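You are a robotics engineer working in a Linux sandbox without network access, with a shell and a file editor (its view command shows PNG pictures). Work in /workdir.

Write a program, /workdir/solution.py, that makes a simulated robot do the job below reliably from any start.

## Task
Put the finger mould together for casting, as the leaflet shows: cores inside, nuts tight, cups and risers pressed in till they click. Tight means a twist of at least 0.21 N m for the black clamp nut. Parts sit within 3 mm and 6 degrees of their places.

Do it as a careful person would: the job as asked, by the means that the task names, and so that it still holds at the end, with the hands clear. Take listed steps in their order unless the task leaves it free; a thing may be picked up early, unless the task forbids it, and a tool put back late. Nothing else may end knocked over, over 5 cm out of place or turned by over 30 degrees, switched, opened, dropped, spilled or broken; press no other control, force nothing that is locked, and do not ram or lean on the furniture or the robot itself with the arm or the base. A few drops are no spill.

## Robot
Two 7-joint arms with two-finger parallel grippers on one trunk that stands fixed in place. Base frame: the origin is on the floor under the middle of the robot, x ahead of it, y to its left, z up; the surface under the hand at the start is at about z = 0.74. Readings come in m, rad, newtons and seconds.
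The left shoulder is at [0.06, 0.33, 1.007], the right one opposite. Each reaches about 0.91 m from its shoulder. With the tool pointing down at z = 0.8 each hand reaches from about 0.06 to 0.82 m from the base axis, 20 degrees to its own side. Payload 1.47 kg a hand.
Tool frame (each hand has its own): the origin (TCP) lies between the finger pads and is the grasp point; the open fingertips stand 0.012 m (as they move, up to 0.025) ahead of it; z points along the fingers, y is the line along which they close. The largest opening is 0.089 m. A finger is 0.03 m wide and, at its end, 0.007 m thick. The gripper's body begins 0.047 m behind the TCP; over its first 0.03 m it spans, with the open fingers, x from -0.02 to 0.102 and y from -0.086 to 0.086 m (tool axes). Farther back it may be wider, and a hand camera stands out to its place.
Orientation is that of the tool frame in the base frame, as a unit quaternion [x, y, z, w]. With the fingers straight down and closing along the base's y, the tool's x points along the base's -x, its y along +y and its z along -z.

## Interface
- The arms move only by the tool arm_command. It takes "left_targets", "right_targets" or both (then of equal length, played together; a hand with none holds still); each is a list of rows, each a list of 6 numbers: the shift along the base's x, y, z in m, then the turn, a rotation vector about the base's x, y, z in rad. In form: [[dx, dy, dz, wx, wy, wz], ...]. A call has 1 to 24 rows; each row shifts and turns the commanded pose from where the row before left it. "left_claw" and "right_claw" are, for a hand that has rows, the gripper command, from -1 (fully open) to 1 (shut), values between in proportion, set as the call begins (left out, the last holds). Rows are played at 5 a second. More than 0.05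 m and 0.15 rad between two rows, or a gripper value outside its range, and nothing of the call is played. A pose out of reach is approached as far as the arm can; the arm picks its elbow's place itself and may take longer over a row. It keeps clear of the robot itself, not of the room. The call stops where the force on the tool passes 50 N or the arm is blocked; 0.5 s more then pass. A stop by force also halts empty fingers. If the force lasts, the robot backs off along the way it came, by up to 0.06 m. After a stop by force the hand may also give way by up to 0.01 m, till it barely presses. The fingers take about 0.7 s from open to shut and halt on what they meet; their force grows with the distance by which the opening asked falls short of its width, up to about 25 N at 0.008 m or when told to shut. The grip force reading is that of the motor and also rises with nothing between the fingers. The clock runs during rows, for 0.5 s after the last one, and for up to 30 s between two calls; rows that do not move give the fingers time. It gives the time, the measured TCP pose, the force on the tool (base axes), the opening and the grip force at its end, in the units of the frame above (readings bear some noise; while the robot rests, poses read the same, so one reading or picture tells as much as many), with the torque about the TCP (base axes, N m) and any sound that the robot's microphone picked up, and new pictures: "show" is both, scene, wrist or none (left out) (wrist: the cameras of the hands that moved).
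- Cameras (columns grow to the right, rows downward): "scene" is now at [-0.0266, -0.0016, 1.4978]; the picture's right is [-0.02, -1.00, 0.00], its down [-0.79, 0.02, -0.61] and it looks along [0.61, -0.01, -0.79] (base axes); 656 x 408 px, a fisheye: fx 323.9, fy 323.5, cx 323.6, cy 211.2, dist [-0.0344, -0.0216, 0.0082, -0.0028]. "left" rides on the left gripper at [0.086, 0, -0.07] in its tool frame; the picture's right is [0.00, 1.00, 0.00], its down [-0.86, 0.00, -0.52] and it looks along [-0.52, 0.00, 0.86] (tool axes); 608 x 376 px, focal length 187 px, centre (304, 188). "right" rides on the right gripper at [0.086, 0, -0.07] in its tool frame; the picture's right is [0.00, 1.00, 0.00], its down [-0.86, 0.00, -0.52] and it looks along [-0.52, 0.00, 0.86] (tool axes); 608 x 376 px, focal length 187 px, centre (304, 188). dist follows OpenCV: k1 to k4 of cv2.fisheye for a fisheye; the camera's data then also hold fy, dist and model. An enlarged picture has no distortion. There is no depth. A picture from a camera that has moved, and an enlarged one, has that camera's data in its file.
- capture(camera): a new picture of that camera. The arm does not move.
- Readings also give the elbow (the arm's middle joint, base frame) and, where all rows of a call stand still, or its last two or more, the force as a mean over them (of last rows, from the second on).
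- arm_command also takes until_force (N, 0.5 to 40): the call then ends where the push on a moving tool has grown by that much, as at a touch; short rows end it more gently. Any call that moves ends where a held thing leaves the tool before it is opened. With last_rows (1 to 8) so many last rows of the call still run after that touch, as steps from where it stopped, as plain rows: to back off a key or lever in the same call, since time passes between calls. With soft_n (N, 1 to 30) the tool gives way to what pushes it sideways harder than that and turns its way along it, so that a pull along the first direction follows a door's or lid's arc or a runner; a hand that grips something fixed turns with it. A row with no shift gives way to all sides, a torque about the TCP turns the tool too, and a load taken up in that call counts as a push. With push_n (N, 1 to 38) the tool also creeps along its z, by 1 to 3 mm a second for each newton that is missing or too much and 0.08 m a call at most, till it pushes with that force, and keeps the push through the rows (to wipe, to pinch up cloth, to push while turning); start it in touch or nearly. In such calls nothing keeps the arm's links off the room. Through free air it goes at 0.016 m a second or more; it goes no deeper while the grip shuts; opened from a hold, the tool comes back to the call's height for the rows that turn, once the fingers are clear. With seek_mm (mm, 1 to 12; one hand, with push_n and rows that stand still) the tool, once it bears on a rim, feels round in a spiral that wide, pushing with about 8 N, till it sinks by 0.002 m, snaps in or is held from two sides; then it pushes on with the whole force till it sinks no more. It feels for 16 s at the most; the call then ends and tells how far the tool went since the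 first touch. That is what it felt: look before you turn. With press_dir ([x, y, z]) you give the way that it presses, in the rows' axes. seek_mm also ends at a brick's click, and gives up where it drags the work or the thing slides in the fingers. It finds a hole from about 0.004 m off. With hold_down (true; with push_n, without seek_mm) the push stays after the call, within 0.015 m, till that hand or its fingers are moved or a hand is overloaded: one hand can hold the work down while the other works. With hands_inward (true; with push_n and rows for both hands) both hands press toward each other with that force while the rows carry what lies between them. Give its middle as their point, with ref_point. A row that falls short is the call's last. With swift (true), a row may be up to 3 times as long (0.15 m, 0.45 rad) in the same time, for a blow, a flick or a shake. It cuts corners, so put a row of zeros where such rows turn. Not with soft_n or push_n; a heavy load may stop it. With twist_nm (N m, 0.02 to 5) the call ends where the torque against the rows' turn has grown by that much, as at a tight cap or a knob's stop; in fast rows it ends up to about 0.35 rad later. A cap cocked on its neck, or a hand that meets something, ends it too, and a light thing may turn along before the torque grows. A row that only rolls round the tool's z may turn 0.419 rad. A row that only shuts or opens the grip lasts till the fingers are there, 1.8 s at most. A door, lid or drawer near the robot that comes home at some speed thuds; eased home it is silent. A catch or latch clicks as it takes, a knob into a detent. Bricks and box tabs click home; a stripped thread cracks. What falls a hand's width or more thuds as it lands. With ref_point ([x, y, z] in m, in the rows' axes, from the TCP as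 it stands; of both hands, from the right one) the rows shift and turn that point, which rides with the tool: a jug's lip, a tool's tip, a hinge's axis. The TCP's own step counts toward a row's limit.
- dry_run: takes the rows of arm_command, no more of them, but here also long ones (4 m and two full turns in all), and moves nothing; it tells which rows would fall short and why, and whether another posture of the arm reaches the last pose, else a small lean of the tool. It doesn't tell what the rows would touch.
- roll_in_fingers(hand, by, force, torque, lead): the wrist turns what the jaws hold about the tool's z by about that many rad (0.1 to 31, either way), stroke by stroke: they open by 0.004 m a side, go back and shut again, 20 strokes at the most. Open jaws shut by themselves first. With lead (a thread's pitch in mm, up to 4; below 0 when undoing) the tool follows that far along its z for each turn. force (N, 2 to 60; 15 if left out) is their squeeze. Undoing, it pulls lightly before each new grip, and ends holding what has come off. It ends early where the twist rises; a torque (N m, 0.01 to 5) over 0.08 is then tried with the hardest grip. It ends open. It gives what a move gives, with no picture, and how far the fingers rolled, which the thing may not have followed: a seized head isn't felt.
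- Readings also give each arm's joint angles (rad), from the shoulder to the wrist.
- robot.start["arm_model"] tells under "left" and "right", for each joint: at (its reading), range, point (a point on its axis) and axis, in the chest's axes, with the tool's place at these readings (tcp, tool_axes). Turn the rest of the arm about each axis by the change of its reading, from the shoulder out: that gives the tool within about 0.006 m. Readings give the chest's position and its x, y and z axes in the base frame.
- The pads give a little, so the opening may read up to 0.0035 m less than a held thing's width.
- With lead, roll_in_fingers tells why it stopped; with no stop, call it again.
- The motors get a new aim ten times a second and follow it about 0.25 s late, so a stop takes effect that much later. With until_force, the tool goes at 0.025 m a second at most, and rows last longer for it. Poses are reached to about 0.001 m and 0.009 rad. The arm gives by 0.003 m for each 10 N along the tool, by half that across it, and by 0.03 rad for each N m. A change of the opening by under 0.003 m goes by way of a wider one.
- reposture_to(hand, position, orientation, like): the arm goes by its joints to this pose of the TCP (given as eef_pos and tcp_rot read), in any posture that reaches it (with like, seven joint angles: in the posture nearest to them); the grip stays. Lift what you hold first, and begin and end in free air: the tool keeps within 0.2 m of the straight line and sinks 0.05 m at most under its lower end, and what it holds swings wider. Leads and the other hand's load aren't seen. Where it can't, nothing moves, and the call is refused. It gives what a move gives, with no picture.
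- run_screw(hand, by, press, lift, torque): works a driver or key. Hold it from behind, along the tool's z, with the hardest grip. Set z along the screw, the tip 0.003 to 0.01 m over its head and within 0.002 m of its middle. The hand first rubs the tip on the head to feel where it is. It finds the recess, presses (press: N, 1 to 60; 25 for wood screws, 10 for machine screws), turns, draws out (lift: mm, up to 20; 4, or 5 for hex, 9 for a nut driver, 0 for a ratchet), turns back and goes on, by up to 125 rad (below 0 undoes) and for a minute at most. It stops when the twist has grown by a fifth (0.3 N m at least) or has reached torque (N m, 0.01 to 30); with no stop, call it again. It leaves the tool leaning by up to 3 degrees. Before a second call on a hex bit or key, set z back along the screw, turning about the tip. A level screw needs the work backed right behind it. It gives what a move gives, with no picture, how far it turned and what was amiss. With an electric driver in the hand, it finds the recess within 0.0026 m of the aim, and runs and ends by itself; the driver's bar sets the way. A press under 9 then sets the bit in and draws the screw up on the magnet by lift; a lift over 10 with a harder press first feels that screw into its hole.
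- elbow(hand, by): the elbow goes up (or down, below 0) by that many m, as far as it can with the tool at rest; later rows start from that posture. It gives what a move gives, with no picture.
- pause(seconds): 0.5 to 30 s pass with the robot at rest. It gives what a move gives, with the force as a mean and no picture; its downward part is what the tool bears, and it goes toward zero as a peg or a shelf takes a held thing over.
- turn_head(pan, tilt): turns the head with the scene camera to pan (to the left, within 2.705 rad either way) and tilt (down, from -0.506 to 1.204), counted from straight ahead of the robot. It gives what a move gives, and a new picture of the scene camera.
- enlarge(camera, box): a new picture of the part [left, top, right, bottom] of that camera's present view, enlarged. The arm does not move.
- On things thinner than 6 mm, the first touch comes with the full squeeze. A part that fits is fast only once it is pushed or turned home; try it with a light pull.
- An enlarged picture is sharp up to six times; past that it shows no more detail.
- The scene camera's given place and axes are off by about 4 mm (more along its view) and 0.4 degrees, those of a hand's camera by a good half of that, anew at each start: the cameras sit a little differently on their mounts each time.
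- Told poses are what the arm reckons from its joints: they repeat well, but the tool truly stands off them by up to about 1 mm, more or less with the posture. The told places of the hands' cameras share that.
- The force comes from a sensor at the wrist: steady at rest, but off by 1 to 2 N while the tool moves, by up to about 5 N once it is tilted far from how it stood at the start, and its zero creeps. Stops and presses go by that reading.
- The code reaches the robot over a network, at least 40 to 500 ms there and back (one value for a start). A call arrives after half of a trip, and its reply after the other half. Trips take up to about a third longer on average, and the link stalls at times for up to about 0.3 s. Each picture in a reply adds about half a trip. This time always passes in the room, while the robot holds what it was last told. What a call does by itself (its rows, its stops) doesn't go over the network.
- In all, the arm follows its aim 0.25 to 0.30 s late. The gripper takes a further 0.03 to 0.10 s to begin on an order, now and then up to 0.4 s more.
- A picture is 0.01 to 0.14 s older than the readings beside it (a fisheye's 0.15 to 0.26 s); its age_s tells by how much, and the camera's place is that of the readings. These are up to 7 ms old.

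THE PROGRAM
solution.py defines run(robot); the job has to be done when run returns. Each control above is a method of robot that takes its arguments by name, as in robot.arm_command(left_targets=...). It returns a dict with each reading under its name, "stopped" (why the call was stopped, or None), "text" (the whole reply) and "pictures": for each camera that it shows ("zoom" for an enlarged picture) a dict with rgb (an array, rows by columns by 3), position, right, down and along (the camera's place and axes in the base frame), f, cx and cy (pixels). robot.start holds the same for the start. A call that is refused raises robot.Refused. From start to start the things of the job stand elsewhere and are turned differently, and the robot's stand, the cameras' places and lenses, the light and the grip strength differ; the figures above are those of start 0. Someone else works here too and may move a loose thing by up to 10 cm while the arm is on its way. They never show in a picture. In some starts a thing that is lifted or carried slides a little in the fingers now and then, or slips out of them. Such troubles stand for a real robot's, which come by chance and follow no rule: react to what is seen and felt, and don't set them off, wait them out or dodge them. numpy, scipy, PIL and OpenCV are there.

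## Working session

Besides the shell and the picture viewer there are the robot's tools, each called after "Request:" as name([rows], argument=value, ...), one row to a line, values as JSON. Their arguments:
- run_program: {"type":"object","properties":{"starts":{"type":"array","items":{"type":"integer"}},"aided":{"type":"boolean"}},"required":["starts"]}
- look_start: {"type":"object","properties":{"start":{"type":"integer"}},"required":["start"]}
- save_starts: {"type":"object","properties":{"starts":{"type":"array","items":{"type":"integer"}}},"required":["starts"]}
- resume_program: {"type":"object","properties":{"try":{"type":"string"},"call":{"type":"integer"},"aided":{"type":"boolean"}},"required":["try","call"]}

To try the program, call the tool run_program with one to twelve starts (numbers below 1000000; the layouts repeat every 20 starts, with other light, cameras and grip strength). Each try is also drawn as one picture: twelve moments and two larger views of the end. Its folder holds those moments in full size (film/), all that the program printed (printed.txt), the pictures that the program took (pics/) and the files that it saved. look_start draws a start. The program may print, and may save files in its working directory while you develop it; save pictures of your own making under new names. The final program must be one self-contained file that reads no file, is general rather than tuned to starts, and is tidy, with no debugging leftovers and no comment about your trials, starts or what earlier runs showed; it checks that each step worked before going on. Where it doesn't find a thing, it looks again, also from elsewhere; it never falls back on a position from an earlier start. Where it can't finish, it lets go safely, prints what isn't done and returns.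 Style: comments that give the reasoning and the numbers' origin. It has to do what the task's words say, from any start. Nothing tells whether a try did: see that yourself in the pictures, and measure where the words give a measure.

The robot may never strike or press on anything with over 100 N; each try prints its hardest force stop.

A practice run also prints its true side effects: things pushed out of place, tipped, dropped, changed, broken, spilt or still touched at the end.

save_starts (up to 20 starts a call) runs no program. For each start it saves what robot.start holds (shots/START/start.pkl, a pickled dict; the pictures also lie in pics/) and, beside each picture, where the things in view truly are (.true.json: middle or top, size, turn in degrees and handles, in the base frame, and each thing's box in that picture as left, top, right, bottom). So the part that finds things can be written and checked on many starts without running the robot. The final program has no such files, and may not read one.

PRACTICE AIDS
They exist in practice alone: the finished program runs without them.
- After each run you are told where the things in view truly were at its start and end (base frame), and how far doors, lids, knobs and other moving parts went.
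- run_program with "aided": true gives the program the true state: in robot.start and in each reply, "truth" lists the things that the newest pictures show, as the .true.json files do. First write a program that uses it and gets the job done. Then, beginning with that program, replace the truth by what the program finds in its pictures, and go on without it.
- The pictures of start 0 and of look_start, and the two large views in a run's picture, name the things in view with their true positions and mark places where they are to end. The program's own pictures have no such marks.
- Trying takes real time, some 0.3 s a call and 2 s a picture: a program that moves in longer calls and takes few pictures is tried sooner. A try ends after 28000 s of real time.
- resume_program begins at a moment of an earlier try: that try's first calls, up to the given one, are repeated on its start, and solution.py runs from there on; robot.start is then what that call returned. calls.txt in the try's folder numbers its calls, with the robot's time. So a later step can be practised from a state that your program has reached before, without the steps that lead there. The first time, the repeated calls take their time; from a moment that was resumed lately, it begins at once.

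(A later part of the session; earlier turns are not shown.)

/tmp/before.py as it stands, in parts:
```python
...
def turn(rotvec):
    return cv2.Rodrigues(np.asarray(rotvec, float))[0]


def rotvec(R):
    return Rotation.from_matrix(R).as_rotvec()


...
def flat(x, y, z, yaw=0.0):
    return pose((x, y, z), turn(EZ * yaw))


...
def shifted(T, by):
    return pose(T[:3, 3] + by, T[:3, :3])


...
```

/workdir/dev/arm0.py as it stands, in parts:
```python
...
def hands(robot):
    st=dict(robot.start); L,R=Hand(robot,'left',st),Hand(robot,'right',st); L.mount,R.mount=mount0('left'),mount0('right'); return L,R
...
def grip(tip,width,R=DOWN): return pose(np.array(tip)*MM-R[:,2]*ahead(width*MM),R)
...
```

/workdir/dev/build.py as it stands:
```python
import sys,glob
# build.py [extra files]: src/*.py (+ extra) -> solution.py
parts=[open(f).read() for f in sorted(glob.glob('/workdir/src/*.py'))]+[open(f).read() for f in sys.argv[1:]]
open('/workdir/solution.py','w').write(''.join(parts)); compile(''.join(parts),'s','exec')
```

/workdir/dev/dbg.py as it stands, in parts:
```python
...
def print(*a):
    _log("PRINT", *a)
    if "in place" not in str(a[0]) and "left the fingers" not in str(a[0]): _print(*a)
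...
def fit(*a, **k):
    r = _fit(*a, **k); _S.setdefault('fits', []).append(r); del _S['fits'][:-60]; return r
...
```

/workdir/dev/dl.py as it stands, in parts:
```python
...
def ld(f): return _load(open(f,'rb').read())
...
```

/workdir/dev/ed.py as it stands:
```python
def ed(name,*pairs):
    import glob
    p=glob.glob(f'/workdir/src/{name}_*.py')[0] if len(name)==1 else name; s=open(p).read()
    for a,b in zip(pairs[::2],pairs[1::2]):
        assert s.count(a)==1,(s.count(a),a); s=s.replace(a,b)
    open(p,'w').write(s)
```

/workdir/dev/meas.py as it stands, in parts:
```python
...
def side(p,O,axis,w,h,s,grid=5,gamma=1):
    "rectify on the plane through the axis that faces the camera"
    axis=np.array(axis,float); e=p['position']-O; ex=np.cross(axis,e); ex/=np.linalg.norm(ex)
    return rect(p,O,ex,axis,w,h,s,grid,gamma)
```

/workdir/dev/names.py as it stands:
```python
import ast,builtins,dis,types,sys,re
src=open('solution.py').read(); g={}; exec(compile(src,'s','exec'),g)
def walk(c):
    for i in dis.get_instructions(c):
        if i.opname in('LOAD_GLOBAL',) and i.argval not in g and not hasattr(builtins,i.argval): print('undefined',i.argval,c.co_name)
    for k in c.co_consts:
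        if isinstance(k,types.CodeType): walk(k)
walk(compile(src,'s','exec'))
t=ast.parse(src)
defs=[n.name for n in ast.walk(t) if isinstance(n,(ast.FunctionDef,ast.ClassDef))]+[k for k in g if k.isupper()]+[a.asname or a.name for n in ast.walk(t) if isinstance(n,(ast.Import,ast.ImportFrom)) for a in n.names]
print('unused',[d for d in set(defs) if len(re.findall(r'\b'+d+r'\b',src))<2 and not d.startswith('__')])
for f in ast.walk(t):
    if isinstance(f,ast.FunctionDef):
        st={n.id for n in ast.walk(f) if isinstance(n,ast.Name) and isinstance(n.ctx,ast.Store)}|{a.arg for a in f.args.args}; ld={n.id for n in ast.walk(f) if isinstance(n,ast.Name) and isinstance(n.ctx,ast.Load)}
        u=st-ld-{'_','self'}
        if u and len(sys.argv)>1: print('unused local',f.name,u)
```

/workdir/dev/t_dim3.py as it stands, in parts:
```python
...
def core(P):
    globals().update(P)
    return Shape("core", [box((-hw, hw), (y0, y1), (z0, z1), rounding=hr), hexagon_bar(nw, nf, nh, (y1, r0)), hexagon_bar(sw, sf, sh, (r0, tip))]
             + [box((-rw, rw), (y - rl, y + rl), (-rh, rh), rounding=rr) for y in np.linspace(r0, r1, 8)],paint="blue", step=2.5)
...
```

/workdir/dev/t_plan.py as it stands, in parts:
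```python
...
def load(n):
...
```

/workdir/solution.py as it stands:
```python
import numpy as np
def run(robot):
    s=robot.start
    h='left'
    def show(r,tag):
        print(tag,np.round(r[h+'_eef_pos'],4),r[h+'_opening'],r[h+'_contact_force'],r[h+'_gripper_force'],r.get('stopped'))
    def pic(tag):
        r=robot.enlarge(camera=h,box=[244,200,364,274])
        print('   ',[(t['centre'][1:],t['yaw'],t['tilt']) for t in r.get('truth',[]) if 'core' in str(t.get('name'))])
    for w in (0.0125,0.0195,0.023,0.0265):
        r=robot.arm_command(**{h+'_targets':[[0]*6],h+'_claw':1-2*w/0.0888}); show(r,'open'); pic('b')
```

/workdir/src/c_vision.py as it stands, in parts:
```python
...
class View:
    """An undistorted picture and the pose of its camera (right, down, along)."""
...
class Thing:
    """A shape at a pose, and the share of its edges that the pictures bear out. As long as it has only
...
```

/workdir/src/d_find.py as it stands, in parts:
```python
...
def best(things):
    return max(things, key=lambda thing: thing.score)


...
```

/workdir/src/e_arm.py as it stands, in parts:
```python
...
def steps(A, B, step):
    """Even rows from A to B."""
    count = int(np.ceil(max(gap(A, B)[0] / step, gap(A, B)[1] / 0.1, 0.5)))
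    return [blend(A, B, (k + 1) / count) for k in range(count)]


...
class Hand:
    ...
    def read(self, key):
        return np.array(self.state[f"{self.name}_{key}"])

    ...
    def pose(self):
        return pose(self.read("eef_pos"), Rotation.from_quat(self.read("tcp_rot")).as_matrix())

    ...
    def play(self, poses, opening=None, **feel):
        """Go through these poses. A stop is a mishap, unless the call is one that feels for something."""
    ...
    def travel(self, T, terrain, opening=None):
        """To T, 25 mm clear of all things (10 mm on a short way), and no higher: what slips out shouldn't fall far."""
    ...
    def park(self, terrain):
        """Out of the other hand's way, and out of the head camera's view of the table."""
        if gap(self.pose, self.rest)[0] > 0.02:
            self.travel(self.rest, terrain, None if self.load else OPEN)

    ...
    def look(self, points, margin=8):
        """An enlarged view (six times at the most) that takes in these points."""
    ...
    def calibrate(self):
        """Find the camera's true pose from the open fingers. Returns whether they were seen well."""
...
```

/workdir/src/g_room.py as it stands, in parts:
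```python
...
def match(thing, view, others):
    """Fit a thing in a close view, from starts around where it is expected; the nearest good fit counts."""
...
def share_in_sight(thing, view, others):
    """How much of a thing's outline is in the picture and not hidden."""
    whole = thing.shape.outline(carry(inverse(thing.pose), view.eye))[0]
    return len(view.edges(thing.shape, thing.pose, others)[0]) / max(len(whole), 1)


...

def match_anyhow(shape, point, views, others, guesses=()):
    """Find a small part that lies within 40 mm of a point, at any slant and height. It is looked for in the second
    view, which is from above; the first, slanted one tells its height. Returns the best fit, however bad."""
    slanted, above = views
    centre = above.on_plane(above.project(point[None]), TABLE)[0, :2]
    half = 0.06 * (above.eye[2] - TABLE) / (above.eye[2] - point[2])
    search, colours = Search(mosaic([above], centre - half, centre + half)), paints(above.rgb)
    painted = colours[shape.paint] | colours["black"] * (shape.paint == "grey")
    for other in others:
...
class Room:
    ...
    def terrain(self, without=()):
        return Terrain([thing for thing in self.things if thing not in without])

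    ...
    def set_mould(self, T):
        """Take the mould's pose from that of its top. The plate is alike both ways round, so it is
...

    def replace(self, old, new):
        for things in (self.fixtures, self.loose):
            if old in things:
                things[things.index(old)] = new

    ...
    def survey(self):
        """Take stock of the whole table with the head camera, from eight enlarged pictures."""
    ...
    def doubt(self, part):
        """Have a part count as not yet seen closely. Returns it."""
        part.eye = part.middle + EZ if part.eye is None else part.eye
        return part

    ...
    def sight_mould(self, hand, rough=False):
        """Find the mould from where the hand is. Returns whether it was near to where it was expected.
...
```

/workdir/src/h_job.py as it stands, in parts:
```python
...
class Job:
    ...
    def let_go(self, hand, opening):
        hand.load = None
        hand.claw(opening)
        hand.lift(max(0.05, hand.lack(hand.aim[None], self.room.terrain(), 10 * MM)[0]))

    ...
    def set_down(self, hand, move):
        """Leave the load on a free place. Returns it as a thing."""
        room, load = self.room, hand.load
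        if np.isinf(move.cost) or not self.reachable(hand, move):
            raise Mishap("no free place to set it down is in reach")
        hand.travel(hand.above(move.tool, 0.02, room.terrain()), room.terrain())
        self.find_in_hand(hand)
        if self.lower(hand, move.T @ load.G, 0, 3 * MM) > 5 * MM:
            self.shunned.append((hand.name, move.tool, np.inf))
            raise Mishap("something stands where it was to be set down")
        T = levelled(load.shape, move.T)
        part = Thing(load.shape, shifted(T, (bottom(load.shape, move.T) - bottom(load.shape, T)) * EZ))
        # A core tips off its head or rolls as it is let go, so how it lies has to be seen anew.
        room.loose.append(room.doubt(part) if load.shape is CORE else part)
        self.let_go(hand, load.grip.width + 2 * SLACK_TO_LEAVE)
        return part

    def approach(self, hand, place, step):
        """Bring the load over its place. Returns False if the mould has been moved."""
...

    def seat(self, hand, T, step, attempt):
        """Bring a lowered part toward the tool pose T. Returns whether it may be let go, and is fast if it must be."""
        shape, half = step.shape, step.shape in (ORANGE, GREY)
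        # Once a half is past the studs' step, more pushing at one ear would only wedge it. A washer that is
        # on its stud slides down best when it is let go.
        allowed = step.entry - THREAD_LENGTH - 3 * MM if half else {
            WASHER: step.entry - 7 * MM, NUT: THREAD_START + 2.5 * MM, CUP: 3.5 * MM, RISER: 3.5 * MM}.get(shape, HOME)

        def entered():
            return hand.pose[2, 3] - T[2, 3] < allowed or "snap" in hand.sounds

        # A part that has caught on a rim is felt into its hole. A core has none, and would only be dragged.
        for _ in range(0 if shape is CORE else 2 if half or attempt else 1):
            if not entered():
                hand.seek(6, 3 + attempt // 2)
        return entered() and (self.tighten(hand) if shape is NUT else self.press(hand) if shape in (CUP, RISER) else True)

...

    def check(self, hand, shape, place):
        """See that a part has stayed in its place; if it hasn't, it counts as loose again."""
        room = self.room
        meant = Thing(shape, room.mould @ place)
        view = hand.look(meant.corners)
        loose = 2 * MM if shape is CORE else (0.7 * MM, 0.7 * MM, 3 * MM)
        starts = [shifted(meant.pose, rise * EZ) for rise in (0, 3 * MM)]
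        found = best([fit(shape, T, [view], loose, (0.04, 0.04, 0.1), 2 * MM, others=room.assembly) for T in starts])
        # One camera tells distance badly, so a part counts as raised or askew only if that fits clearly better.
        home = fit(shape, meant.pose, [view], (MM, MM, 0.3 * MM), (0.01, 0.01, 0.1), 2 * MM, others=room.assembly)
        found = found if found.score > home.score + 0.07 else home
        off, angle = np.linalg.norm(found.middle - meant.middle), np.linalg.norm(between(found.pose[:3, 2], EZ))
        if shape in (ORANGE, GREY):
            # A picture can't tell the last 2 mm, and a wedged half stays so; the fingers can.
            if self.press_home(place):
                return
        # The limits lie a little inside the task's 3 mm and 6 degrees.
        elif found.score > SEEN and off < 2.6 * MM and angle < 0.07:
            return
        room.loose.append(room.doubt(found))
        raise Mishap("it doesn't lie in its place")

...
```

```bash
cd /workdir; cp dev/sol_033.py solution.py; cat dev/t_chk.py | head -40; cat dev/lib.py | head -60; grep -n "^def fit\b" -A12 src/c_vision.py; grep -n "^def fit_freely" -A8 src/*.py; grep -n "^class View" -A22 src/c_vision.py; cat dev/dbg.py | head -80
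```

```text
exec(open('dev/dl.py').read())
import glob
rows={}
for f in sorted(glob.glob('runs/02[01]*/v*c.pkl')):
    d=ld(f); view,meant,others=d['view'],d['thing'],d['others']; shape=meant.shape
    home=fit(shape,meant.pose,[view],(1*MM,1*MM,.3*MM),(.01,.01,.1),2*MM,others=others)
    fd=d['found']
    rows.setdefault(shape.name,[]).append((home.score,fd.score-home.score,np.linalg.norm(fd.middle-meant.middle)*1000,np.linalg.norm(home.middle-meant.middle)*1000,np.linalg.norm(between(fd.pose[:3,2],EZ))))
for k,v in rows.items(): v=np.array(v); print(k,len(v),'home min',v[:,0].min().round(2),'max gain,off,homeoff,angle',v[:,1:].max(0).round(2))
import sys,pickle,glob,json,time,os
sys.path.insert(0,'/workdir/dev')
for _f in sorted(glob.glob('/workdir/src/*.py')): exec(compile(open(_f).read(),_f,'exec'))
from PIL import Image
from sheet import sheet
np.set_printoptions(precision=3,suppress=True,linewidth=160)
def mount0(h):
    c=pickle.load(open('/workdir/dev/cal0.pkl','rb'))[h]; return pose(c[:3]*MM,turn(c[3:6]*MM).T)
def draw(view,fits,scale=1,crop=None,others=()):
    im=cv2.resize(view.rgb,None,fx=scale,fy=scale,interpolation=cv2.INTER_CUBIC); U=[]
    for f in fits:
        p,t,w=view.edges(f.shape,f.pose,others)
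        if len(p)==0: continue
        uv=(view.project(p)+.5)*scale-.5; U.append(uv)
        for q,ww in zip(uv,w): cv2.circle(im,(int(q[0]*16),int(q[1]*16)),14,(0,255,0) if ww>.9 else (255,0,255),-1,cv2.LINE_AA,4)
    if crop and U:
        U=np.vstack(U); a=np.maximum(U.min(0)-crop,0).astype(int); b=(U.max(0)+crop).astype(int); im=im[a[1]:b[1],a[0]:b[0]]
    return im
def show(T): return f"{np.round(T[:3,3]*1000,2)} yaw {np.degrees(yaw_of(T)):.2f} z {np.round(T[:3,2],4)}"
def quiver(view,shape,T,scale=2,gain=10,others=(),reach=3):
    im=cv2.resize(view.rgb,None,fx=scale,fy=scale,interpolation=cv2.INTER_CUBIC)
    p,t,w=view.edges(shape,T,others); n,s,tr=view.snap(p,t,reach); uv=(view.project(p)+.5)*scale-.5
    for q,a,b,c in zip(uv,n,s,tr):
        e=q+a*b*gain; cv2.circle(im,(int(q[0]*16),int(q[1]*16)),16,(0,255,0),-1,cv2.LINE_AA,4)
        if c>.3: cv2.line(im,(int(q[0]*16),int(q[1]*16)),(int(e[0]*16),int(e[1]*16)),(0,0,255),1,cv2.LINE_AA,4)
    return im
162:def fit(shape, start, views, loose, swing, reach=3 * MM, axes=np.eye(3), pivot=None, others=(), prior=None):
163-    """Fit a pose to the edges. loose (m) and swing (rad) tell how far, along and about the given
164-    axes, it may stray from the prior; reach is how far off the start's edges may be."""
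165-    prior = start if prior is None else prior
166-    pivot = shape.middle if pivot is None else pivot
167-    stiff = np.zeros((6, 6))
168-    stiff[:3, :3] = axes.T / (np.ones(3) * loose)[:, None]
169-    stiff[3:, 3:] = axes.T / (np.ones(3) * swing)[:, None]
170-    scales = [v.f / np.linalg.norm(v.eye - carry(start, shape.middle)) for v in views]
171-    T = start
172-    for stage in reach * np.array([1, 0.7, 0.45, 0.25, 0.12, 0]):
173-        about = carry(T, pivot)
174-        rows, shifts, weights, widths, shown = [], [], [], [], []
src/d_find.py:91:def fit_freely(shape, T, views, others=(), reach=3 * MM):
src/d_find.py-92-    """Fit a thing that may rest on anything, at any slant."""
src/d_find.py-93-    return fit(shape, T, views, 0.01, 0.15, reach, others=others)
src/d_find.py-94-
src/d_find.py-95-
src/d_find.py-96-def grounded(thing, eye, others):
src/d_find.py-97-    """A fit leaves height and tilt a little off. A part that nearly rests on a level is made to rest on it."""
src/d_find.py-98-    if thing.shape is CORE:
src/d_find.py-99-        return thing
31:class View:
32-    """An undistorted picture and the pose of its camera (right, down, along)."""
33-
34-    def __init__(self, picture, stand=np.eye(4), blinds=()):
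35-        axes = Rotation.from_matrix(np.array([picture[k] for k in ("right", "down", "along")]).T).as_matrix()
36-        self.told = pose(picture["position"], axes)
37-        self.frame = stand @ self.told
38-        self.rgb, self.f = picture["rgb"], picture["f"]
39-        self.centre = np.array([picture["cx"], picture["cy"]]) - 0.5
40-        self.size = np.array(self.rgb.shape[1::-1])
41-        self.blinds = list(blinds)
42-
43-    @cached_property
44-    def slopes(self):
45-        return slopes(self.rgb, 1.0)
46-
47-    @cached_property
48-    def faint(self):
49-        """The slope that the picture's grain alone reaches."""
50-        return max(0.004, 3 * np.median(np.linalg.norm(self.slopes[0][::3, ::3], axis=2)))
51-
52-    @property
53-    def eye(self):


# ======================= DEBUG =======================
import time as _time, pickle as _pickle, io as _io, traceback as _tb, base64 as _b64, zlib as _zlib
np.set_printoptions(precision=2, suppress=True, linewidth=200)
_S = dict(t=0, n=0, view=None, k=0, truth=[], depth=0)
def _log(*a):
    with open("log.txt", "a") as f: f.write(f"{_S['t']:6.0f} c{_S['n']:<4d}" + " " * _S['depth'] + " ".join(str(x) for x in a) + "\n")
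_print = print
def print(*a):
    _log("PRINT", *a)
    if "in place" not in str(a[0]) and "left the fingers" not in str(a[0]): _print(*a)
class _Robot:
    def __init__(self, robot): self._r, self.start, self.Refused = robot, robot.start, robot.Refused
    def __getattr__(self, name):
        def call(**k):
            try: r = getattr(self._r, name)(**k)
            except self.Refused as e:
                _S['n'] += 1; _log("REFUSED", name, str(e)[:200]); raise
            _S['n'] += 1; _S['t'] = r.get("time_s", _S['t'])
            if r.get("truth"): _S['truth'] = r["truth"]
            if r.get("stopped") or r.get("heard"): _log("  .", name, str(r.get("stopped"))[:170], "heard", r.get("heard"))
            if name == "dry_run" and "fall short" in r["text"]: _log("  . dry", r["text"][:260])
            if name == "roll_in_fingers" or "seek_mm" in k: _log("  .", " ".join(l for l in r["text"].split("\n") if not l.startswith(("left_", "right_", "chest", "head", "time")))[:330])
            return r
        return call
def _sh(T): return f"{np.round(T[:3,3]*1000,1)} yaw {np.degrees(yaw_of(T)):.1f} z {np.round(T[:3,2],3).tolist()}"
def _true(thing):
    key = {"orange half": "orange", "grey half": "grey", "dowel": "dowel", "clamp plate": "plate", "rack": "board"}.get(thing.shape.name, thing.shape.name)
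    c = [t for t in _S['truth'] if key in t.get("name", "") and not (key == "dowel" and "block" in t["name"])]
    c = [np.array(t.get("centre", t.get("middle", [9, 9, 9]))) - thing.middle for t in c]
    return f"true{-min(c, key=np.linalg.norm) * 1000}" if c else ""
def _draw(tag, things, view=None, others=()):
    view = view or _S['view']; im = view.rgb.copy()
    for f in things:
        p, t, w = view.edges(f.shape, f.pose, others)
        for q, ww in zip(view.project(p), w): cv2.circle(im, (int(q[0]*16), int(q[1]*16)), 16, (0, 255, 0) if ww > .9 else (255, 0, 255), -1, cv2.LINE_AA, 4)
    _S['k'] += 1; name = f"d{_S['n']:04d}_{tag}.jpg".replace(" ", "_")
    cv2.putText(im, name[1:-4], (4, 14), 0, .5, (255, 255, 0), 1); cv2.imwrite(name, im[..., ::-1], [1, 85])
def _dump(name, obj):
    class P(_pickle.Pickler):
        def persistent_id(self, o):
            if isinstance(o, _Robot): return "robot"
            if isinstance(o, Search) or isinstance(o, list) and len(o) == 8 and isinstance(o[0], dict) and "rgb" in o[0]: return "_RESUME"
            if isinstance(o, type) and o.__name__ == "Refused": return "Mishap"
            if isinstance(o, Shape): return next((k for k, v in globals().items() if v is o and k.isupper()), None)
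            if isinstance(o, Grip): return next((s.name, g.index(o)) for s, g in GRIPS.items() if o in g)
        def reducer_override(self, o):
            if isinstance(o, Thing): return Thing, (o.shape, o.pose, o.score, o.eye)
            if isinstance(o, View): return _view, ({k: v for k, v in o.__dict__.items() if k not in ("slopes", "faint", "rgb")}, cv2.imencode(".png", o.rgb)[1])
            if o is _view or isinstance(o, type) and globals().get(o.__name__) is o: return eval, ("__import__('builtins')._G[%r]" % o.__name__,)
            return NotImplemented
    with open(name, "wb") as f: P(f).dump(obj)
def _view(d, png):
    v = View.__new__(View); v.__dict__.update(d); v.rgb = cv2.imdecode(png, 1); return v
def _load(data, robot=None):
    import builtins; builtins._G = globals()
    class U(_pickle.Unpickler):
        def persistent_load(self, k): return robot if k == "robot" else globals()[k] if isinstance(k, str) else next(g for s, g in GRIPS.items() if s.name == k[0])[k[1]]
    return U(_io.BytesIO(data)).load()
def _wrap(cls, name, before=None, after=None):
    f = getattr(cls, name)
    def g(*a, **k):
        memo = before(*a, **k) if before else None; _S['depth'] += 1; c = _time.process_time()
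        try: r = f(*a, **k)
        finally: _S['depth'] -= 1
        _S['cpu'] = _time.process_time() - c
        if after: after(r, memo, *a, **k)
        return r
    setattr(cls, name, g)
_wrap(Hand, "look", after=lambda r, m, *a, **k: _S.update(view=r))
_wrap(Hand, "calibrate", after=lambda r, m, h: _log("calibrate", h.name, r, (inverse(h.told) @ h.camera)[:3, 3] * 1000))
def _stock(r, m, room, search):
    view = search.view
    _log(f"stock cpu {_S['cpu']:.0f}", " ".join(f"{t.shape.name}:{t.score:.2f}" for t in room.things)); _draw("survey", [t for t in room.things if t.shape.name != "clutter"], view)
_wrap(Room, "take_stock", after=_stock)
_wrap(Room, "align", after=lambda r, m, room: _log("stand", room.stand[:3, 3] * 1000, rotvec(room.stand[:3, :3]) * 1000))
_wrap(Room, "comb", before=lambda room, s, a: _log("comb", s.name, a))
_wrap(Room, "hunt", before=lambda room, s: _log("HUNT", s.name))
_wrap(Search, "leftovers", after=lambda r, m, *a: _log("leftovers", np.round(r, 3).tolist()))
```

```bash
cd /workdir; cat dev/dl.py; cat > dev/t_up.py <<'E'
exec(open('dev/dl.py').read())
import glob,json
def rolls(core,view,others):
    others=[o for o in others if o is not core]
    return [fit(CORE, core.pose @ pose(R=turn(EY*a)), [view], 1.5*MM, (0.02,0.15,0.02), 2*MM, core.pose[:3,:3], others=others) for a in (0,0.8,-0.8,1.5,-1.5)]
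def rep(tag,view,things):
    for c in things:
        if c.shape is CORE:
            t=time.time(); f=rolls(c,view,things); s=np.array([x.score for x in f])
            ang=[rotvec(c.pose[:3,:3].T@x.pose[:3,:3])[1] for x in f]
            print(tag,'share %.2f'%share_in_sight(c,view,[o for o in things if o is not c]),s.round(2),'gain %.2f'%(s[1:].max()-s[0]),np.round(ang,2),'%.1fs'%(time.time()-t))
for f in sorted(glob.glob('runs/030*/v*c.pkl')+glob.glob('runs/024*/v*c.pkl')):
    d=ld(f)
    if d['thing'].shape is CORE: rep(f[5:],d['view'],list(d['others'])+[d['thing']])
for n in (171,195,216):
    p='runs/033_start64/pics/%d_zoom'%n
    j=json.load(open(p+'.json')); j['rgb']=np.array(Image.open(p+'.png').convert('RGB')); v=View(j)
    o=match(Thing(ORANGE,flat(.525,.055,TABLE+.01,-np.pi/2)),v,[]); M=shifted(o.pose,-.01*EZ)
    cs=[Thing(CORE,M@pose(np.array([x,-8.9,26])*MM)) for x in LANES]
    print(o.score,[c.middle for c in cs]); rep(str(n),v,[o]+cs)
E
timeout 250 python3 dev/t_up.py
```

```text
exec(open('dev/lib.py').read())
_src=open('dev/dbg.py').read()
import pickle as _pickle, io as _io
exec(_src[_src.index('def _view('):_src.index('def _wrap(')])
def ld(f): return _load(open(f,'rb').read())
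KEY={"orange half": "orange", "grey half": "grey", "clamp plate": "plate", "rack": "board"}
def true_of(d,thing):
    key=KEY.get(thing.shape.name,thing.shape.name)
    c=[t for t in d['truth'] if key in t['name'] and not (key=='dowel' and 'block' in t['name'])]
    if not c: return None
    t=min(c,key=lambda t:np.linalg.norm(t['centre']-thing.middle))
    return t if np.linalg.norm(t['centre']-thing.middle)<.008 else None
_RESUME=None
024_start35/v0267c.pkl share 0.83 [0.84 0.51 0.53 0.53 0.56] gain -0.27 [-0.02  0.79 -0.81  1.46 -1.49] 0.1s
024_start35/v0308c.pkl share 0.79 [0.81 0.58 0.5  0.61 0.5 ] gain -0.21 [ 0.02  0.82 -0.75  1.47 -1.54] 0.1s
024_start35/v0308c.pkl share 0.83 [0.84 0.53 0.53 0.53 0.55] gain -0.29 [-0.02  0.79 -0.8   1.47 -1.5 ] 0.1s
024_start35/v0421c.pkl share 0.81 [0.8  0.46 0.59 0.48 0.48] gain -0.20 [-0.02  0.82 -0.81  1.54 -1.53] 0.2s
024_start35/v0421c.pkl share 0.81 [0.87 0.48 0.68 0.55 0.56] gain -0.19 [-0.01  0.8  -0.87  1.55 -1.51] 0.1s
024_start35/v0421c.pkl share 0.85 [0.83 0.48 0.55 0.55 0.6 ] gain -0.23 [ 0.01  0.81 -0.78  1.52 -1.52] 0.2s
024_start37/v0332c.pkl share 0.85 [0.86 0.52 0.54 0.47 0.58] gain -0.28 [ 0.    0.79 -0.81  1.49 -1.5 ] 0.2s
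024_start37/v0352c.pkl share 0.62 [0.9  0.49 0.54 0.48 0.37] gain -0.37 [ 0.    0.78 -0.84  1.55 -1.44] 0.2s
024_start37/v0352c.pkl share 0.74 [0.89 0.56 0.47 0.61 0.63] gain -0.26 [-0.    0.78 -0.79  1.48 -1.52] 0.1s
024_start37/v0372c.pkl share 0.86 [0.82 0.52 0.59 0.65 0.52] gain -0.17 [-0.01  0.8  -0.79  1.52 -1.52] 0.2s
024_start37/v0372c.pkl share 0.85 [0.86 0.61 0.62 0.54 0.61] gain -0.24 [ 0.02  0.81 -0.77  1.49 -1.55] 0.2s
024_start37/v0372c.pkl share 0.88 [0.86 0.59 0.51 0.62 0.58] gain -0.23 [ 0.    0.78 -0.83  1.48 -1.52] 0.1s
024_start38/v0282c.pkl share 0.84 [0.84 0.46 0.56 0.55 0.55] gain -0.28 [ 0.    0.81 -0.79  1.49 -1.52] 0.2s
024_start38/v0359c.pkl share 0.85 [0.84 0.63 0.45 0.58 0.52] gain -0.21 [ 0.04  0.81 -0.78  1.4  -1.54] 0.1s
024_start38/v0359c.pkl share 0.88 [0.85 0.5  0.5  0.6  0.51] gain -0.24 [ 0.03  0.78 -0.8   1.49 -1.5 ] 0.1s
024_start38/v0499c.pkl share 0.79 [0.85 0.56 0.44 0.61 0.4 ] gain -0.24 [ 0.01  0.79 -0.75  1.46 -1.54] 0.2s
024_start38/v0499c.pkl share 0.80 [0.81 0.49 0.56 0.51 0.53] gain -0.26 [-0.    0.76 -0.8   1.54 -1.52] 0.1s
024_start38/v0499c.pkl share 0.83 [0.86 0.43 0.58 0.45 0.54] gain -0.27 [ 0.    0.8  -0.8   1.49 -1.52] 0.1s
024_start41/v0195c.pkl share 0.75 [0.75 0.44 0.47 0.48 0.49] gain -0.26 [-0.03  0.78 -0.8   1.49 -1.48] 0.1s
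024_start41/v0238c.pkl share 0.82 [0.88 0.53 0.64 0.62 0.45] gain -0.24 [-0.02  0.79 -0.85  1.52 -1.48] 0.1s
024_start41/v0238c.pkl share 0.86 [0.85 0.49 0.51 0.52 0.54] gain -0.31 [-0.02  0.8  -0.8   1.49 -1.47] 0.1s
024_start41/v0285c.pkl share 0.82 [0.79 0.46 0.58 0.43 0.52] gain -0.21 [ 0.01  0.78 -0.8   1.54 -1.52] 0.1s
024_start41/v0285c.pkl share 0.83 [0.83 0.6  0.52 0.46 0.46] gain -0.23 [ 0.01  0.81 -0.77  1.48 -1.5 ] 0.1s
024_start41/v0285c.pkl share 0.86 [0.82 0.46 0.55 0.51 0.52] gain -0.27 [-0.01  0.79 -0.8   1.48 -1.48] 0.1s
024_start44/v0383c.pkl share 0.86 [0.82 0.47 0.56 0.53 0.55] gain -0.26 [ 0.01  0.78 -0.79  1.48 -1.51] 0.1s
024_start44/v0435c.pkl share 0.83 [0.78 0.53 0.53 0.6  0.49] gain -0.18 [ 0.02  0.79 -0.76  1.49 -1.52] 0.1s
024_start44/v0435c.pkl share 0.86 [0.81 0.5  0.49 0.52 0.51] gain -0.29 [ 0.02  0.78 -0.79  1.48 -1.51] 0.1s
024_start44/v0491c.pkl share 0.83 [0.81 0.51 0.59 0.5  0.54] gain -0.22 [-0.01  0.82 -0.82  1.55 -1.5 ] 0.1s
024_start44/v0491c.pkl share 0.82 [0.87 0.48 0.73 0.48 0.49] gain -0.14 [-0.    0.81 -0.85  1.55 -1.48] 0.1s
024_start44/v0491c.pkl share 0.85 [0.85 0.47 0.57 0.5  0.58] gain -0.26 [ 0.    0.82 -0.8   1.5  -1.53] 0.1s
024_start56/v0244c.pkl share 0.81 [0.82 0.53 0.55 0.57 0.51] gain -0.25 [ 0.02  0.77 -0.8   1.49 -1.51] 0.1s
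024_start56/v0264c.pkl share 0.84 [0.84 0.58 0.5  0.54 0.57] gain -0.27 [ 0.06  0.76 -0.81  1.5  -1.54] 0.1s
024_start56/v0264c.pkl share 0.86 [0.83 0.51 0.44 0.57 0.53] gain -0.27 [ 0.01  0.77 -0.83  1.49 -1.51] 0.1s
024_start56/v0443c.pkl share 0.79 [0.78 0.62 0.43 0.43 0.44] gain -0.16 [ 0.04  0.86 -0.81  1.47 -1.56] 0.1s
024_start56/v0443c.pkl share 0.79 [0.81 0.55 0.44 0.46 0.49] gain -0.25 [ 0.05  0.78 -0.81  1.5  -1.52] 0.1s
024_start56/v0443c.pkl share 0.83 [0.78 0.41 0.54 0.43 0.49] gain -0.24 [ 0.02  0.83 -0.79  1.49 -1.51] 0.1s
030_start61/v0149c.pkl share 0.73 [0.87 0.46 0.5  0.57 0.55] gain -0.30 [ 0.02  0.78 -0.78  1.51 -1.51] 0.1s
030_start61/v0169c.pkl share 0.71 [0.76 0.59 0.48 0.45 0.56] gain -0.17 [-0.    0.86 -0.78  1.46 -1.53] 0.1s
030_start61/v0169c.pkl share 0.75 [0.85 0.48 0.48 0.52 0.56] gain -0.29 [-0.01  0.77 -0.8   1.51 -1.49] 0.1s
030_start61/v0214c.pkl share 0.82 [0.82 0.58 0.51 0.5  0.51] gain -0.24 [ 0.04  0.8  -0.75  1.48 -1.53] 0.1s
030_start61/v0214c.pkl share 0.84 [0.78 0.48 0.63 0.46 0.49] gain -0.15 [-0.01  0.8  -0.81  1.55 -1.52] 0.1s
030_start61/v0214c.pkl share 0.86 [0.83 0.52 0.58 0.44 0.53] gain -0.25 [ 0.01  0.79 -0.79  1.49 -1.5 ] 0.1s
030_start69/v0148c.pkl share 0.81 [0.86 0.6  0.53 0.61 0.65] gain -0.21 [ 0.    0.79 -0.8   1.52 -1.5 ] 0.1s
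030_start69/v0167c.pkl share 0.80 [0.82 0.51 0.58 0.6  0.51] gain -0.22 [-0.02  0.79 -0.77  1.55 -1.48] 0.1s
030_start69/v0167c.pkl share 0.82 [0.87 0.57 0.56 0.62 0.54] gain -0.25 [ 0.    0.79 -0.79  1.52 -1.49] 0.1s
030_start69/v0216c.pkl share 0.77 [0.89 0.47 0.7  0.52 0.53] gain -0.18 [-0.    0.79 -0.85  1.56 -1.5 ] 0.1s
030_start69/v0216c.pkl share 0.78 [0.83 0.53 0.59 0.53 0.54] gain -0.24 [-0.01  0.8  -0.77  1.54 -1.53] 0.1s
030_start69/v0216c.pkl share 0.81 [0.85 0.5  0.54 0.59 0.6 ] gain -0.25 [ 0.    0.77 -0.79  1.53 -1.5 ] 0.1s
030_start72/v0197c.pkl share 0.82 [0.85 0.51 0.55 0.43 0.57] gain -0.28 [ 0.01  0.77 -0.78  1.51 -1.53] 0.1s
030_start72/v0217c.pkl share 0.82 [0.86 0.49 0.71 0.5  0.52] gain -0.15 [ 0.    0.76 -0.88  1.56 -1.5 ] 0.1s
030_start72/v0217c.pkl share 0.85 [0.85 0.49 0.6  0.49 0.62] gain -0.24 [-0.    0.79 -0.79  1.5  -1.51] 0.1s
030_start72/v0239c.pkl share 0.82 [0.84 0.49 0.63 0.5  0.52] gain -0.21 [-0.01  0.8  -0.77  1.56 -1.5 ] 0.1s
030_start72/v0239c.pkl share 0.80 [0.85 0.57 0.52 0.55 0.48] gain -0.28 [ 0.01  0.76 -0.77  1.49 -1.53] 0.1s
030_start72/v0239c.pkl share 0.83 [0.88 0.49 0.57 0.58 0.57] gain -0.29 [ 0.    0.78 -0.78  1.5  -1.53] 0.1s
030_start75/v0143c.pkl share 0.88 [0.85 0.51 0.49 0.54 0.5 ] gain -0.31 [ 0.01  0.79 -0.8   1.49 -1.52] 0.1s
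030_start75/v0163c.pkl share 0.60 [0.89 0.58 0.51 0.46 0.58] gain -0.31 [ 0.01  0.87 -0.79  1.41 -1.52] 0.1s
030_start75/v0163c.pkl share 0.71 [0.85 0.46 0.53 0.52 0.58] gain -0.28 [-0.    0.84 -0.77  1.5  -1.49] 0.1s
030_start75/v0206c.pkl share 0.79 [0.83 0.62 0.51 0.52 0.5 ] gain -0.22 [ 0.06  0.81 -0.82  1.49 -1.52] 0.1s
030_start75/v0206c.pkl share 0.77 [0.8  0.49 0.58 0.45 0.55] gain -0.23 [-0.    0.77 -0.82  1.54 -1.5 ] 0.1s
030_start75/v0206c.pkl share 0.81 [0.85 0.55 0.54 0.55 0.36] gain -0.30 [ 0.02  0.79 -0.8   1.47 -1.48] 0.1s
0.8355722790366944 [array([0.515, 0.089, 0.77 ]), array([0.515, 0.055, 0.77 ]), array([0.515, 0.021, 0.77 ])]
171 share 0.79 [0.22 0.28 0.27 0.18 0.16] gain 0.06 [-0.01  0.81 -0.84  1.5  -1.51] 0.1s
171 share 0.79 [0.21 0.16 0.28 0.18 0.18] gain 0.07 [-0.02  0.81 -0.8   1.49 -1.52] 0.1s
171 share 0.83 [0.85 0.57 0.57 0.54 0.6 ] gain -0.26 [ 0.    0.8  -0.8   1.48 -1.5 ] 0.1s
0.8264301068562238 [array([0.52 , 0.088, 0.768]), array([0.52 , 0.054, 0.768]), array([0.52 , 0.02 , 0.768])]
195 share 0.82 [0.88 0.6  0.57 0.63 0.61] gain -0.25 [ 0.01  0.79 -0.8   1.49 -1.52] 0.1s
195 share 0.79 [0.15 0.22 0.19 0.14 0.12] gain 0.06 [-0.    0.78 -0.82  1.5  -1.5 ] 0.1s
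195 share 0.79 [0.88 0.44 0.71 0.61 0.53] gain -0.17 [-0.    0.78 -0.87  1.56 -1.5 ] 0.1s
0.7976682544019765 [array([0.52 , 0.088, 0.767]), array([0.52 , 0.054, 0.767]), array([0.52 , 0.02 , 0.767])]
216 share 0.84 [0.87 0.6  0.51 0.57 0.59] gain -0.27 [ 0.04  0.81 -0.8   1.51 -1.53] 0.1s
216 share 0.87 [0.89 0.56 0.59 0.65 0.41] gain -0.24 [ 0.01  0.78 -0.8   1.48 -1.49] 0.1s
216 share 0.84 [0.59 0.8  0.59 0.45 0.53] gain 0.21 [-0.02  0.82 -0.81  1.53 -1.51] 0.1s
```

```bash
cd /workdir; cat > /tmp/e.py <<'E'
exec(open('dev/ed.py').read())
ed('g','''def match_anyhow(''','''def match_in_lane(core, view, others):
    """Fit a core that was laid in the mould. Its six-sided neck lets it come to rest rolled to either side."""
    others = [other for other in others if other is not core]
    starts = [core.pose @ pose(R=turn(EY * roll)) for roll in (0, 0.8, -0.8, 1.5, -1.5)]
    fits = [fit(CORE, T, [view], 1.5 * MM, (0.02, 0.15, 0.02), 2 * MM, core.pose[:3, :3], others=others) for T in starts]
    return best(fits) if best(fits).score > fits[0].score + 0.07 else fits[0]


def match_anyhow(''',
'''    def replace(self, old, new):''','''    def take_back(self, thing, found):
        """Have a part of the mould count as loose again, lying as it was found. Returns its place."""
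        index = self.assembly.index(thing)
        del self.assembly[index]
        self.loose.append(self.doubt(found))
        return self.built.pop(index)[1]

    def replace(self, old, new):''')
ed('h','''                self.let_go(hand, load.grip.width + 2 * SLACK_TO_LEAVE)
                if shape is not NUT:
                    self.check(hand, shape, place)
''','''                self.leave(hand, load)
                if shape is not NUT:
                    self.check(hand, step, place)
''',
'''    def seat(self, hand, T, step, attempt):''','''    def leave(self, hand, load):
        """Let go of a part in the mould. The fingers' knuckles are then only 1 to 2 mm from the next core's head,
        and out of a full squeeze they spring wider than that. So for a core the hand first backs off and eases
        its squeeze. Both changes of the opening are over 3 mm, since a smaller one goes by way of a wider one."""
        if load.shape is CORE:
            hand.play([shifted(hand.aim, 1.5 * MM * EZ)], hand.opening - 3.6 * MM)
            self.let_go(hand, max(hand.opening, load.grip.width) + 4.5 * MM)
        else:
            self.let_go(hand, load.grip.width + 2 * SLACK_TO_LEAVE)

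    def seat(self, hand, T, step, attempt):''',
'''    def check(self, hand, shape, place):
        """See that a part has stayed in its place; if it hasn't, it counts as loose again."""
        room = self.room
''','''    def review_cores(self, view, step):
        """See that the cores laid before still lie level in their lanes; one that doesn't has to be laid anew."""
        room = self.room
        for core in [thing for thing in room.assembly if thing.shape is CORE]:
            found = match_in_lane(core, view, room.assembly)
            if share_in_sight(core, view, []) > 0.4 and (found.score < 0.4 or gap(found.pose, core.pose)[1] > 0.4):
                print("a core has been upset in its lane")
                step.places.append(room.take_back(core, found))

    def check(self, hand, step, place):
        """See that a part has stayed in its place; if it hasn't, it counts as loose again."""
        room, shape = self.room, step.shape
''',
'''        found = found if found.score > home.score + 0.07 else home
''','''        found = found if found.score > home.score + 0.07 else home
        if shape is CORE:
            self.review_cores(view, step)
            in_lane = match_in_lane(meant, view, room.assembly)
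            found = in_lane if gap(in_lane.pose, meant.pose)[1] > 0.4 else found
''')
E
python3 /tmp/e.py; python3 dev/build.py; python3 dev/names.py 1; cp solution.py dev/sol_038.py
cat >> solution.py <<'E'


def run(robot):
    h='left'
    robot.arm_command(**{h+'_targets':[[0]*6],h+'_claw':1-2*0.022/0.0888})
    r=robot.arm_command(**{h+'_targets':[[0,0,0.004,0,0,0]]*3+[[0,0,0.02,0,0,0]]*5})
    r=robot.arm_command(**{h+'_targets':[[0]*6]*3,h+'_claw':-1})
    st=dict(r); st['pictures']={n:robot.capture(camera=n)['pictures'][n] for n in ('left','right')}
    class R:
        start=st; Refused=robot.Refused
        def __getattr__(self,k): return getattr(robot,k)
    job=Job(R()); room=job.room
    room.mould=flat(.525,.055,TABLE,-np.pi/2)
    for step in job.steps[:3]:
        for p in step.places: room.built.append((step.shape,p))
        step.places=[]
    room.set_mould(room.mould)
    for hand in room.hands.values():
        hand.park(room.terrain()); print(hand.calibrate())
    room.survey(); print([(t.shape.name,round(t.score,2)) for t in room.things])
    hand=room.use('left')
    step=job.steps[2]
    T=room.mould@room.built[-2][1]@GRIPS[CORE][0].G
    hand.travel(shifted(T,.05*EZ),room.terrain(),0.022); print(room.sight_mould(hand))
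    job.review_cores(hand.look(room.assembly[-2].corners),step)
    print(len(step.places))
    f=job.take
    def take(part,place,*a):
        hand=f(part,place,*a); print('took',hand.name,GRIPS[part.shape].index(hand.load.grip),np.round(part.pose[:3,2],2),hand.opening); return hand
    job.take=take
    job.do(step)
    job.end()
    print([(t['centre'],t['yaw'],t['tilt']) for t in robot.turn_head(pan=.15,tilt=1.0).get('truth',[]) if 'core' in t['name']])
E
```

```text
unused []
unused local outline {'eye'}
```

Request:
resume_program(try="033_start64", call=184, aided=true)

```text
start 64: the program ran to its end; ended at 455 s after 79 calls; force stops 0; side effects: none; picture: runs/038_start64/film.png
truly, at the start (base frame, m): clamp plate middle [0.525, 0.055, 0.773], turned -90.0 degrees; orange mould half middle [0.36, 0.279, 0.748], turned -89.0 degrees; grey mould half middle [0.568, 0.33, 0.748], turned -88.0 degrees; finger core middle [0.441, 0.203, 0.748], turned -5.0 degrees; finger core middle [0.456, -0.178, 0.766], turned -77.0 degrees; finger core middle [0.565, -0.144, 0.768], turned 160.0 degrees; steel dowel middle [0.641, 0.089, 0.758], turned -179.0 degrees; clamp washer middle [0.423, 0.016, 0.744], turned -180.0 degrees; steel dowel middle [0.632, -0.002, 0.758], turned -38.0 degrees; clamp washer middle [0.394, -0.341, 0.744], turned 2.0 degrees; pouring cup middle [0.446, -0.12, 0.767], turned -16.0 degrees; vent riser middle [0.637, 0.117, 0.761], turned -4.0 degrees; pouring cup middle [0.449, -0.32, 0.758], turned 18.0 degrees; vent riser middle [0.54, -0.307, 0.746], turned 2.0 degrees; pouring cup middle [0.659, -0.246, 0.758], turned 109.0 degrees; vent riser middle [0.634, -0.168, 0.761], turned -118.0 degrees
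truly, at the end (base frame, m): clamp plate middle [0.525, 0.055, 0.773], turned -90.0 degrees; orange mould half middle [0.525, 0.055, 0.758], turned -90.0 degrees; grey mould half middle [0.568, 0.33, 0.748], turned -88.0 degrees; finger core middle [0.516, 0.021, 0.768], turned -90.0 degrees; finger core middle [0.516, 0.055, 0.768], turned -90.0 degrees; finger core middle [0.516, 0.089, 0.768], turned -90.0 degrees; steel dowel middle [0.567, -0.001, 0.768], turned -134.0 degrees; clamp washer middle [0.423, 0.016, 0.744], turned -180.0 degrees; steel dowel middle [0.566, 0.111, 0.768], turned -23.0 degrees; clamp washer middle [0.394, -0.341, 0.744], turned 2.0 degrees; pouring cup middle [0.446, -0.12, 0.767], turned -16.0 degrees; pouring cup middle [0.449, -0.32, 0.758], turned 18.0 degrees; vent riser middle [0.54, -0.307, 0.746], turned 2.0 degrees; pouring cup middle [0.659, -0.246, 0.758], turned 109.0 degrees; black clamp nut middle [0.4, 0.098, 0.75], turned 75.0 degrees; black clamp nut middle [0.404, -0.049, 0.75], turned 128.0 degrees
True
True
[('rack', np.float64(0.81)), ('dowel block', np.float64(0.91)), ('clutter', 1.0), ('leaflet', np.float32(1.0)), ('clamp plate', 1.0), ('orange half', 1.0), ('dowel', 1.0), ('dowel', 1.0), ('core', 1.0), ('core', 1.0), ('core', 1.0), ('grey half', np.float64(0.98)), ('riser', np.float64(0.78)), ('nut', np.float64(0.78)), ('riser', np.float64(0.77)), ('nut', np.float64(0.75)), ('riser', np.float64(0.58)), ('cup', np.float64(0.81)), ('cup', np.float64(0.78)), ('cup', np.float64(0.74)), ('washer', np.float64(0.69)), ('washer', np.float64(0.67))]
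True
a core has been upset in its lane
1
took left 39 [ 0.01 -0.74  0.67] 0.0156
took right 0 [0. 0. 1.] 0.0161
core is in place
[([0.516, 0.021, 0.768], -90.0, 0), ([0.516, 0.055, 0.768], -90.0, 0), ([0.516, 0.089, 0.768], -90.0, 0)]
```

```bash
cd /workdir; python3 dev/build.py; cmp solution.py dev/sol_038.py && echo same; awk 'length>130' solution.py | wc -l; tail -15 solution.py
```

```text
same
0
            except Exception as trouble:
                print(f"the {hand.name} hand couldn't be taken away: {trouble}")


def run(robot):
    job = Job(robot)
    try:
        job.begin()
        for step in job.steps:
            job.do(step)
    except Exception as trouble:
        print(f"giving up: {trouble}")
    job.end()
    left = [f"{len(step.places)} x {step.shape.name}" for step in job.steps if step.places]
    print("not done: " + ", ".join(left) if left else "the mould is together")
```

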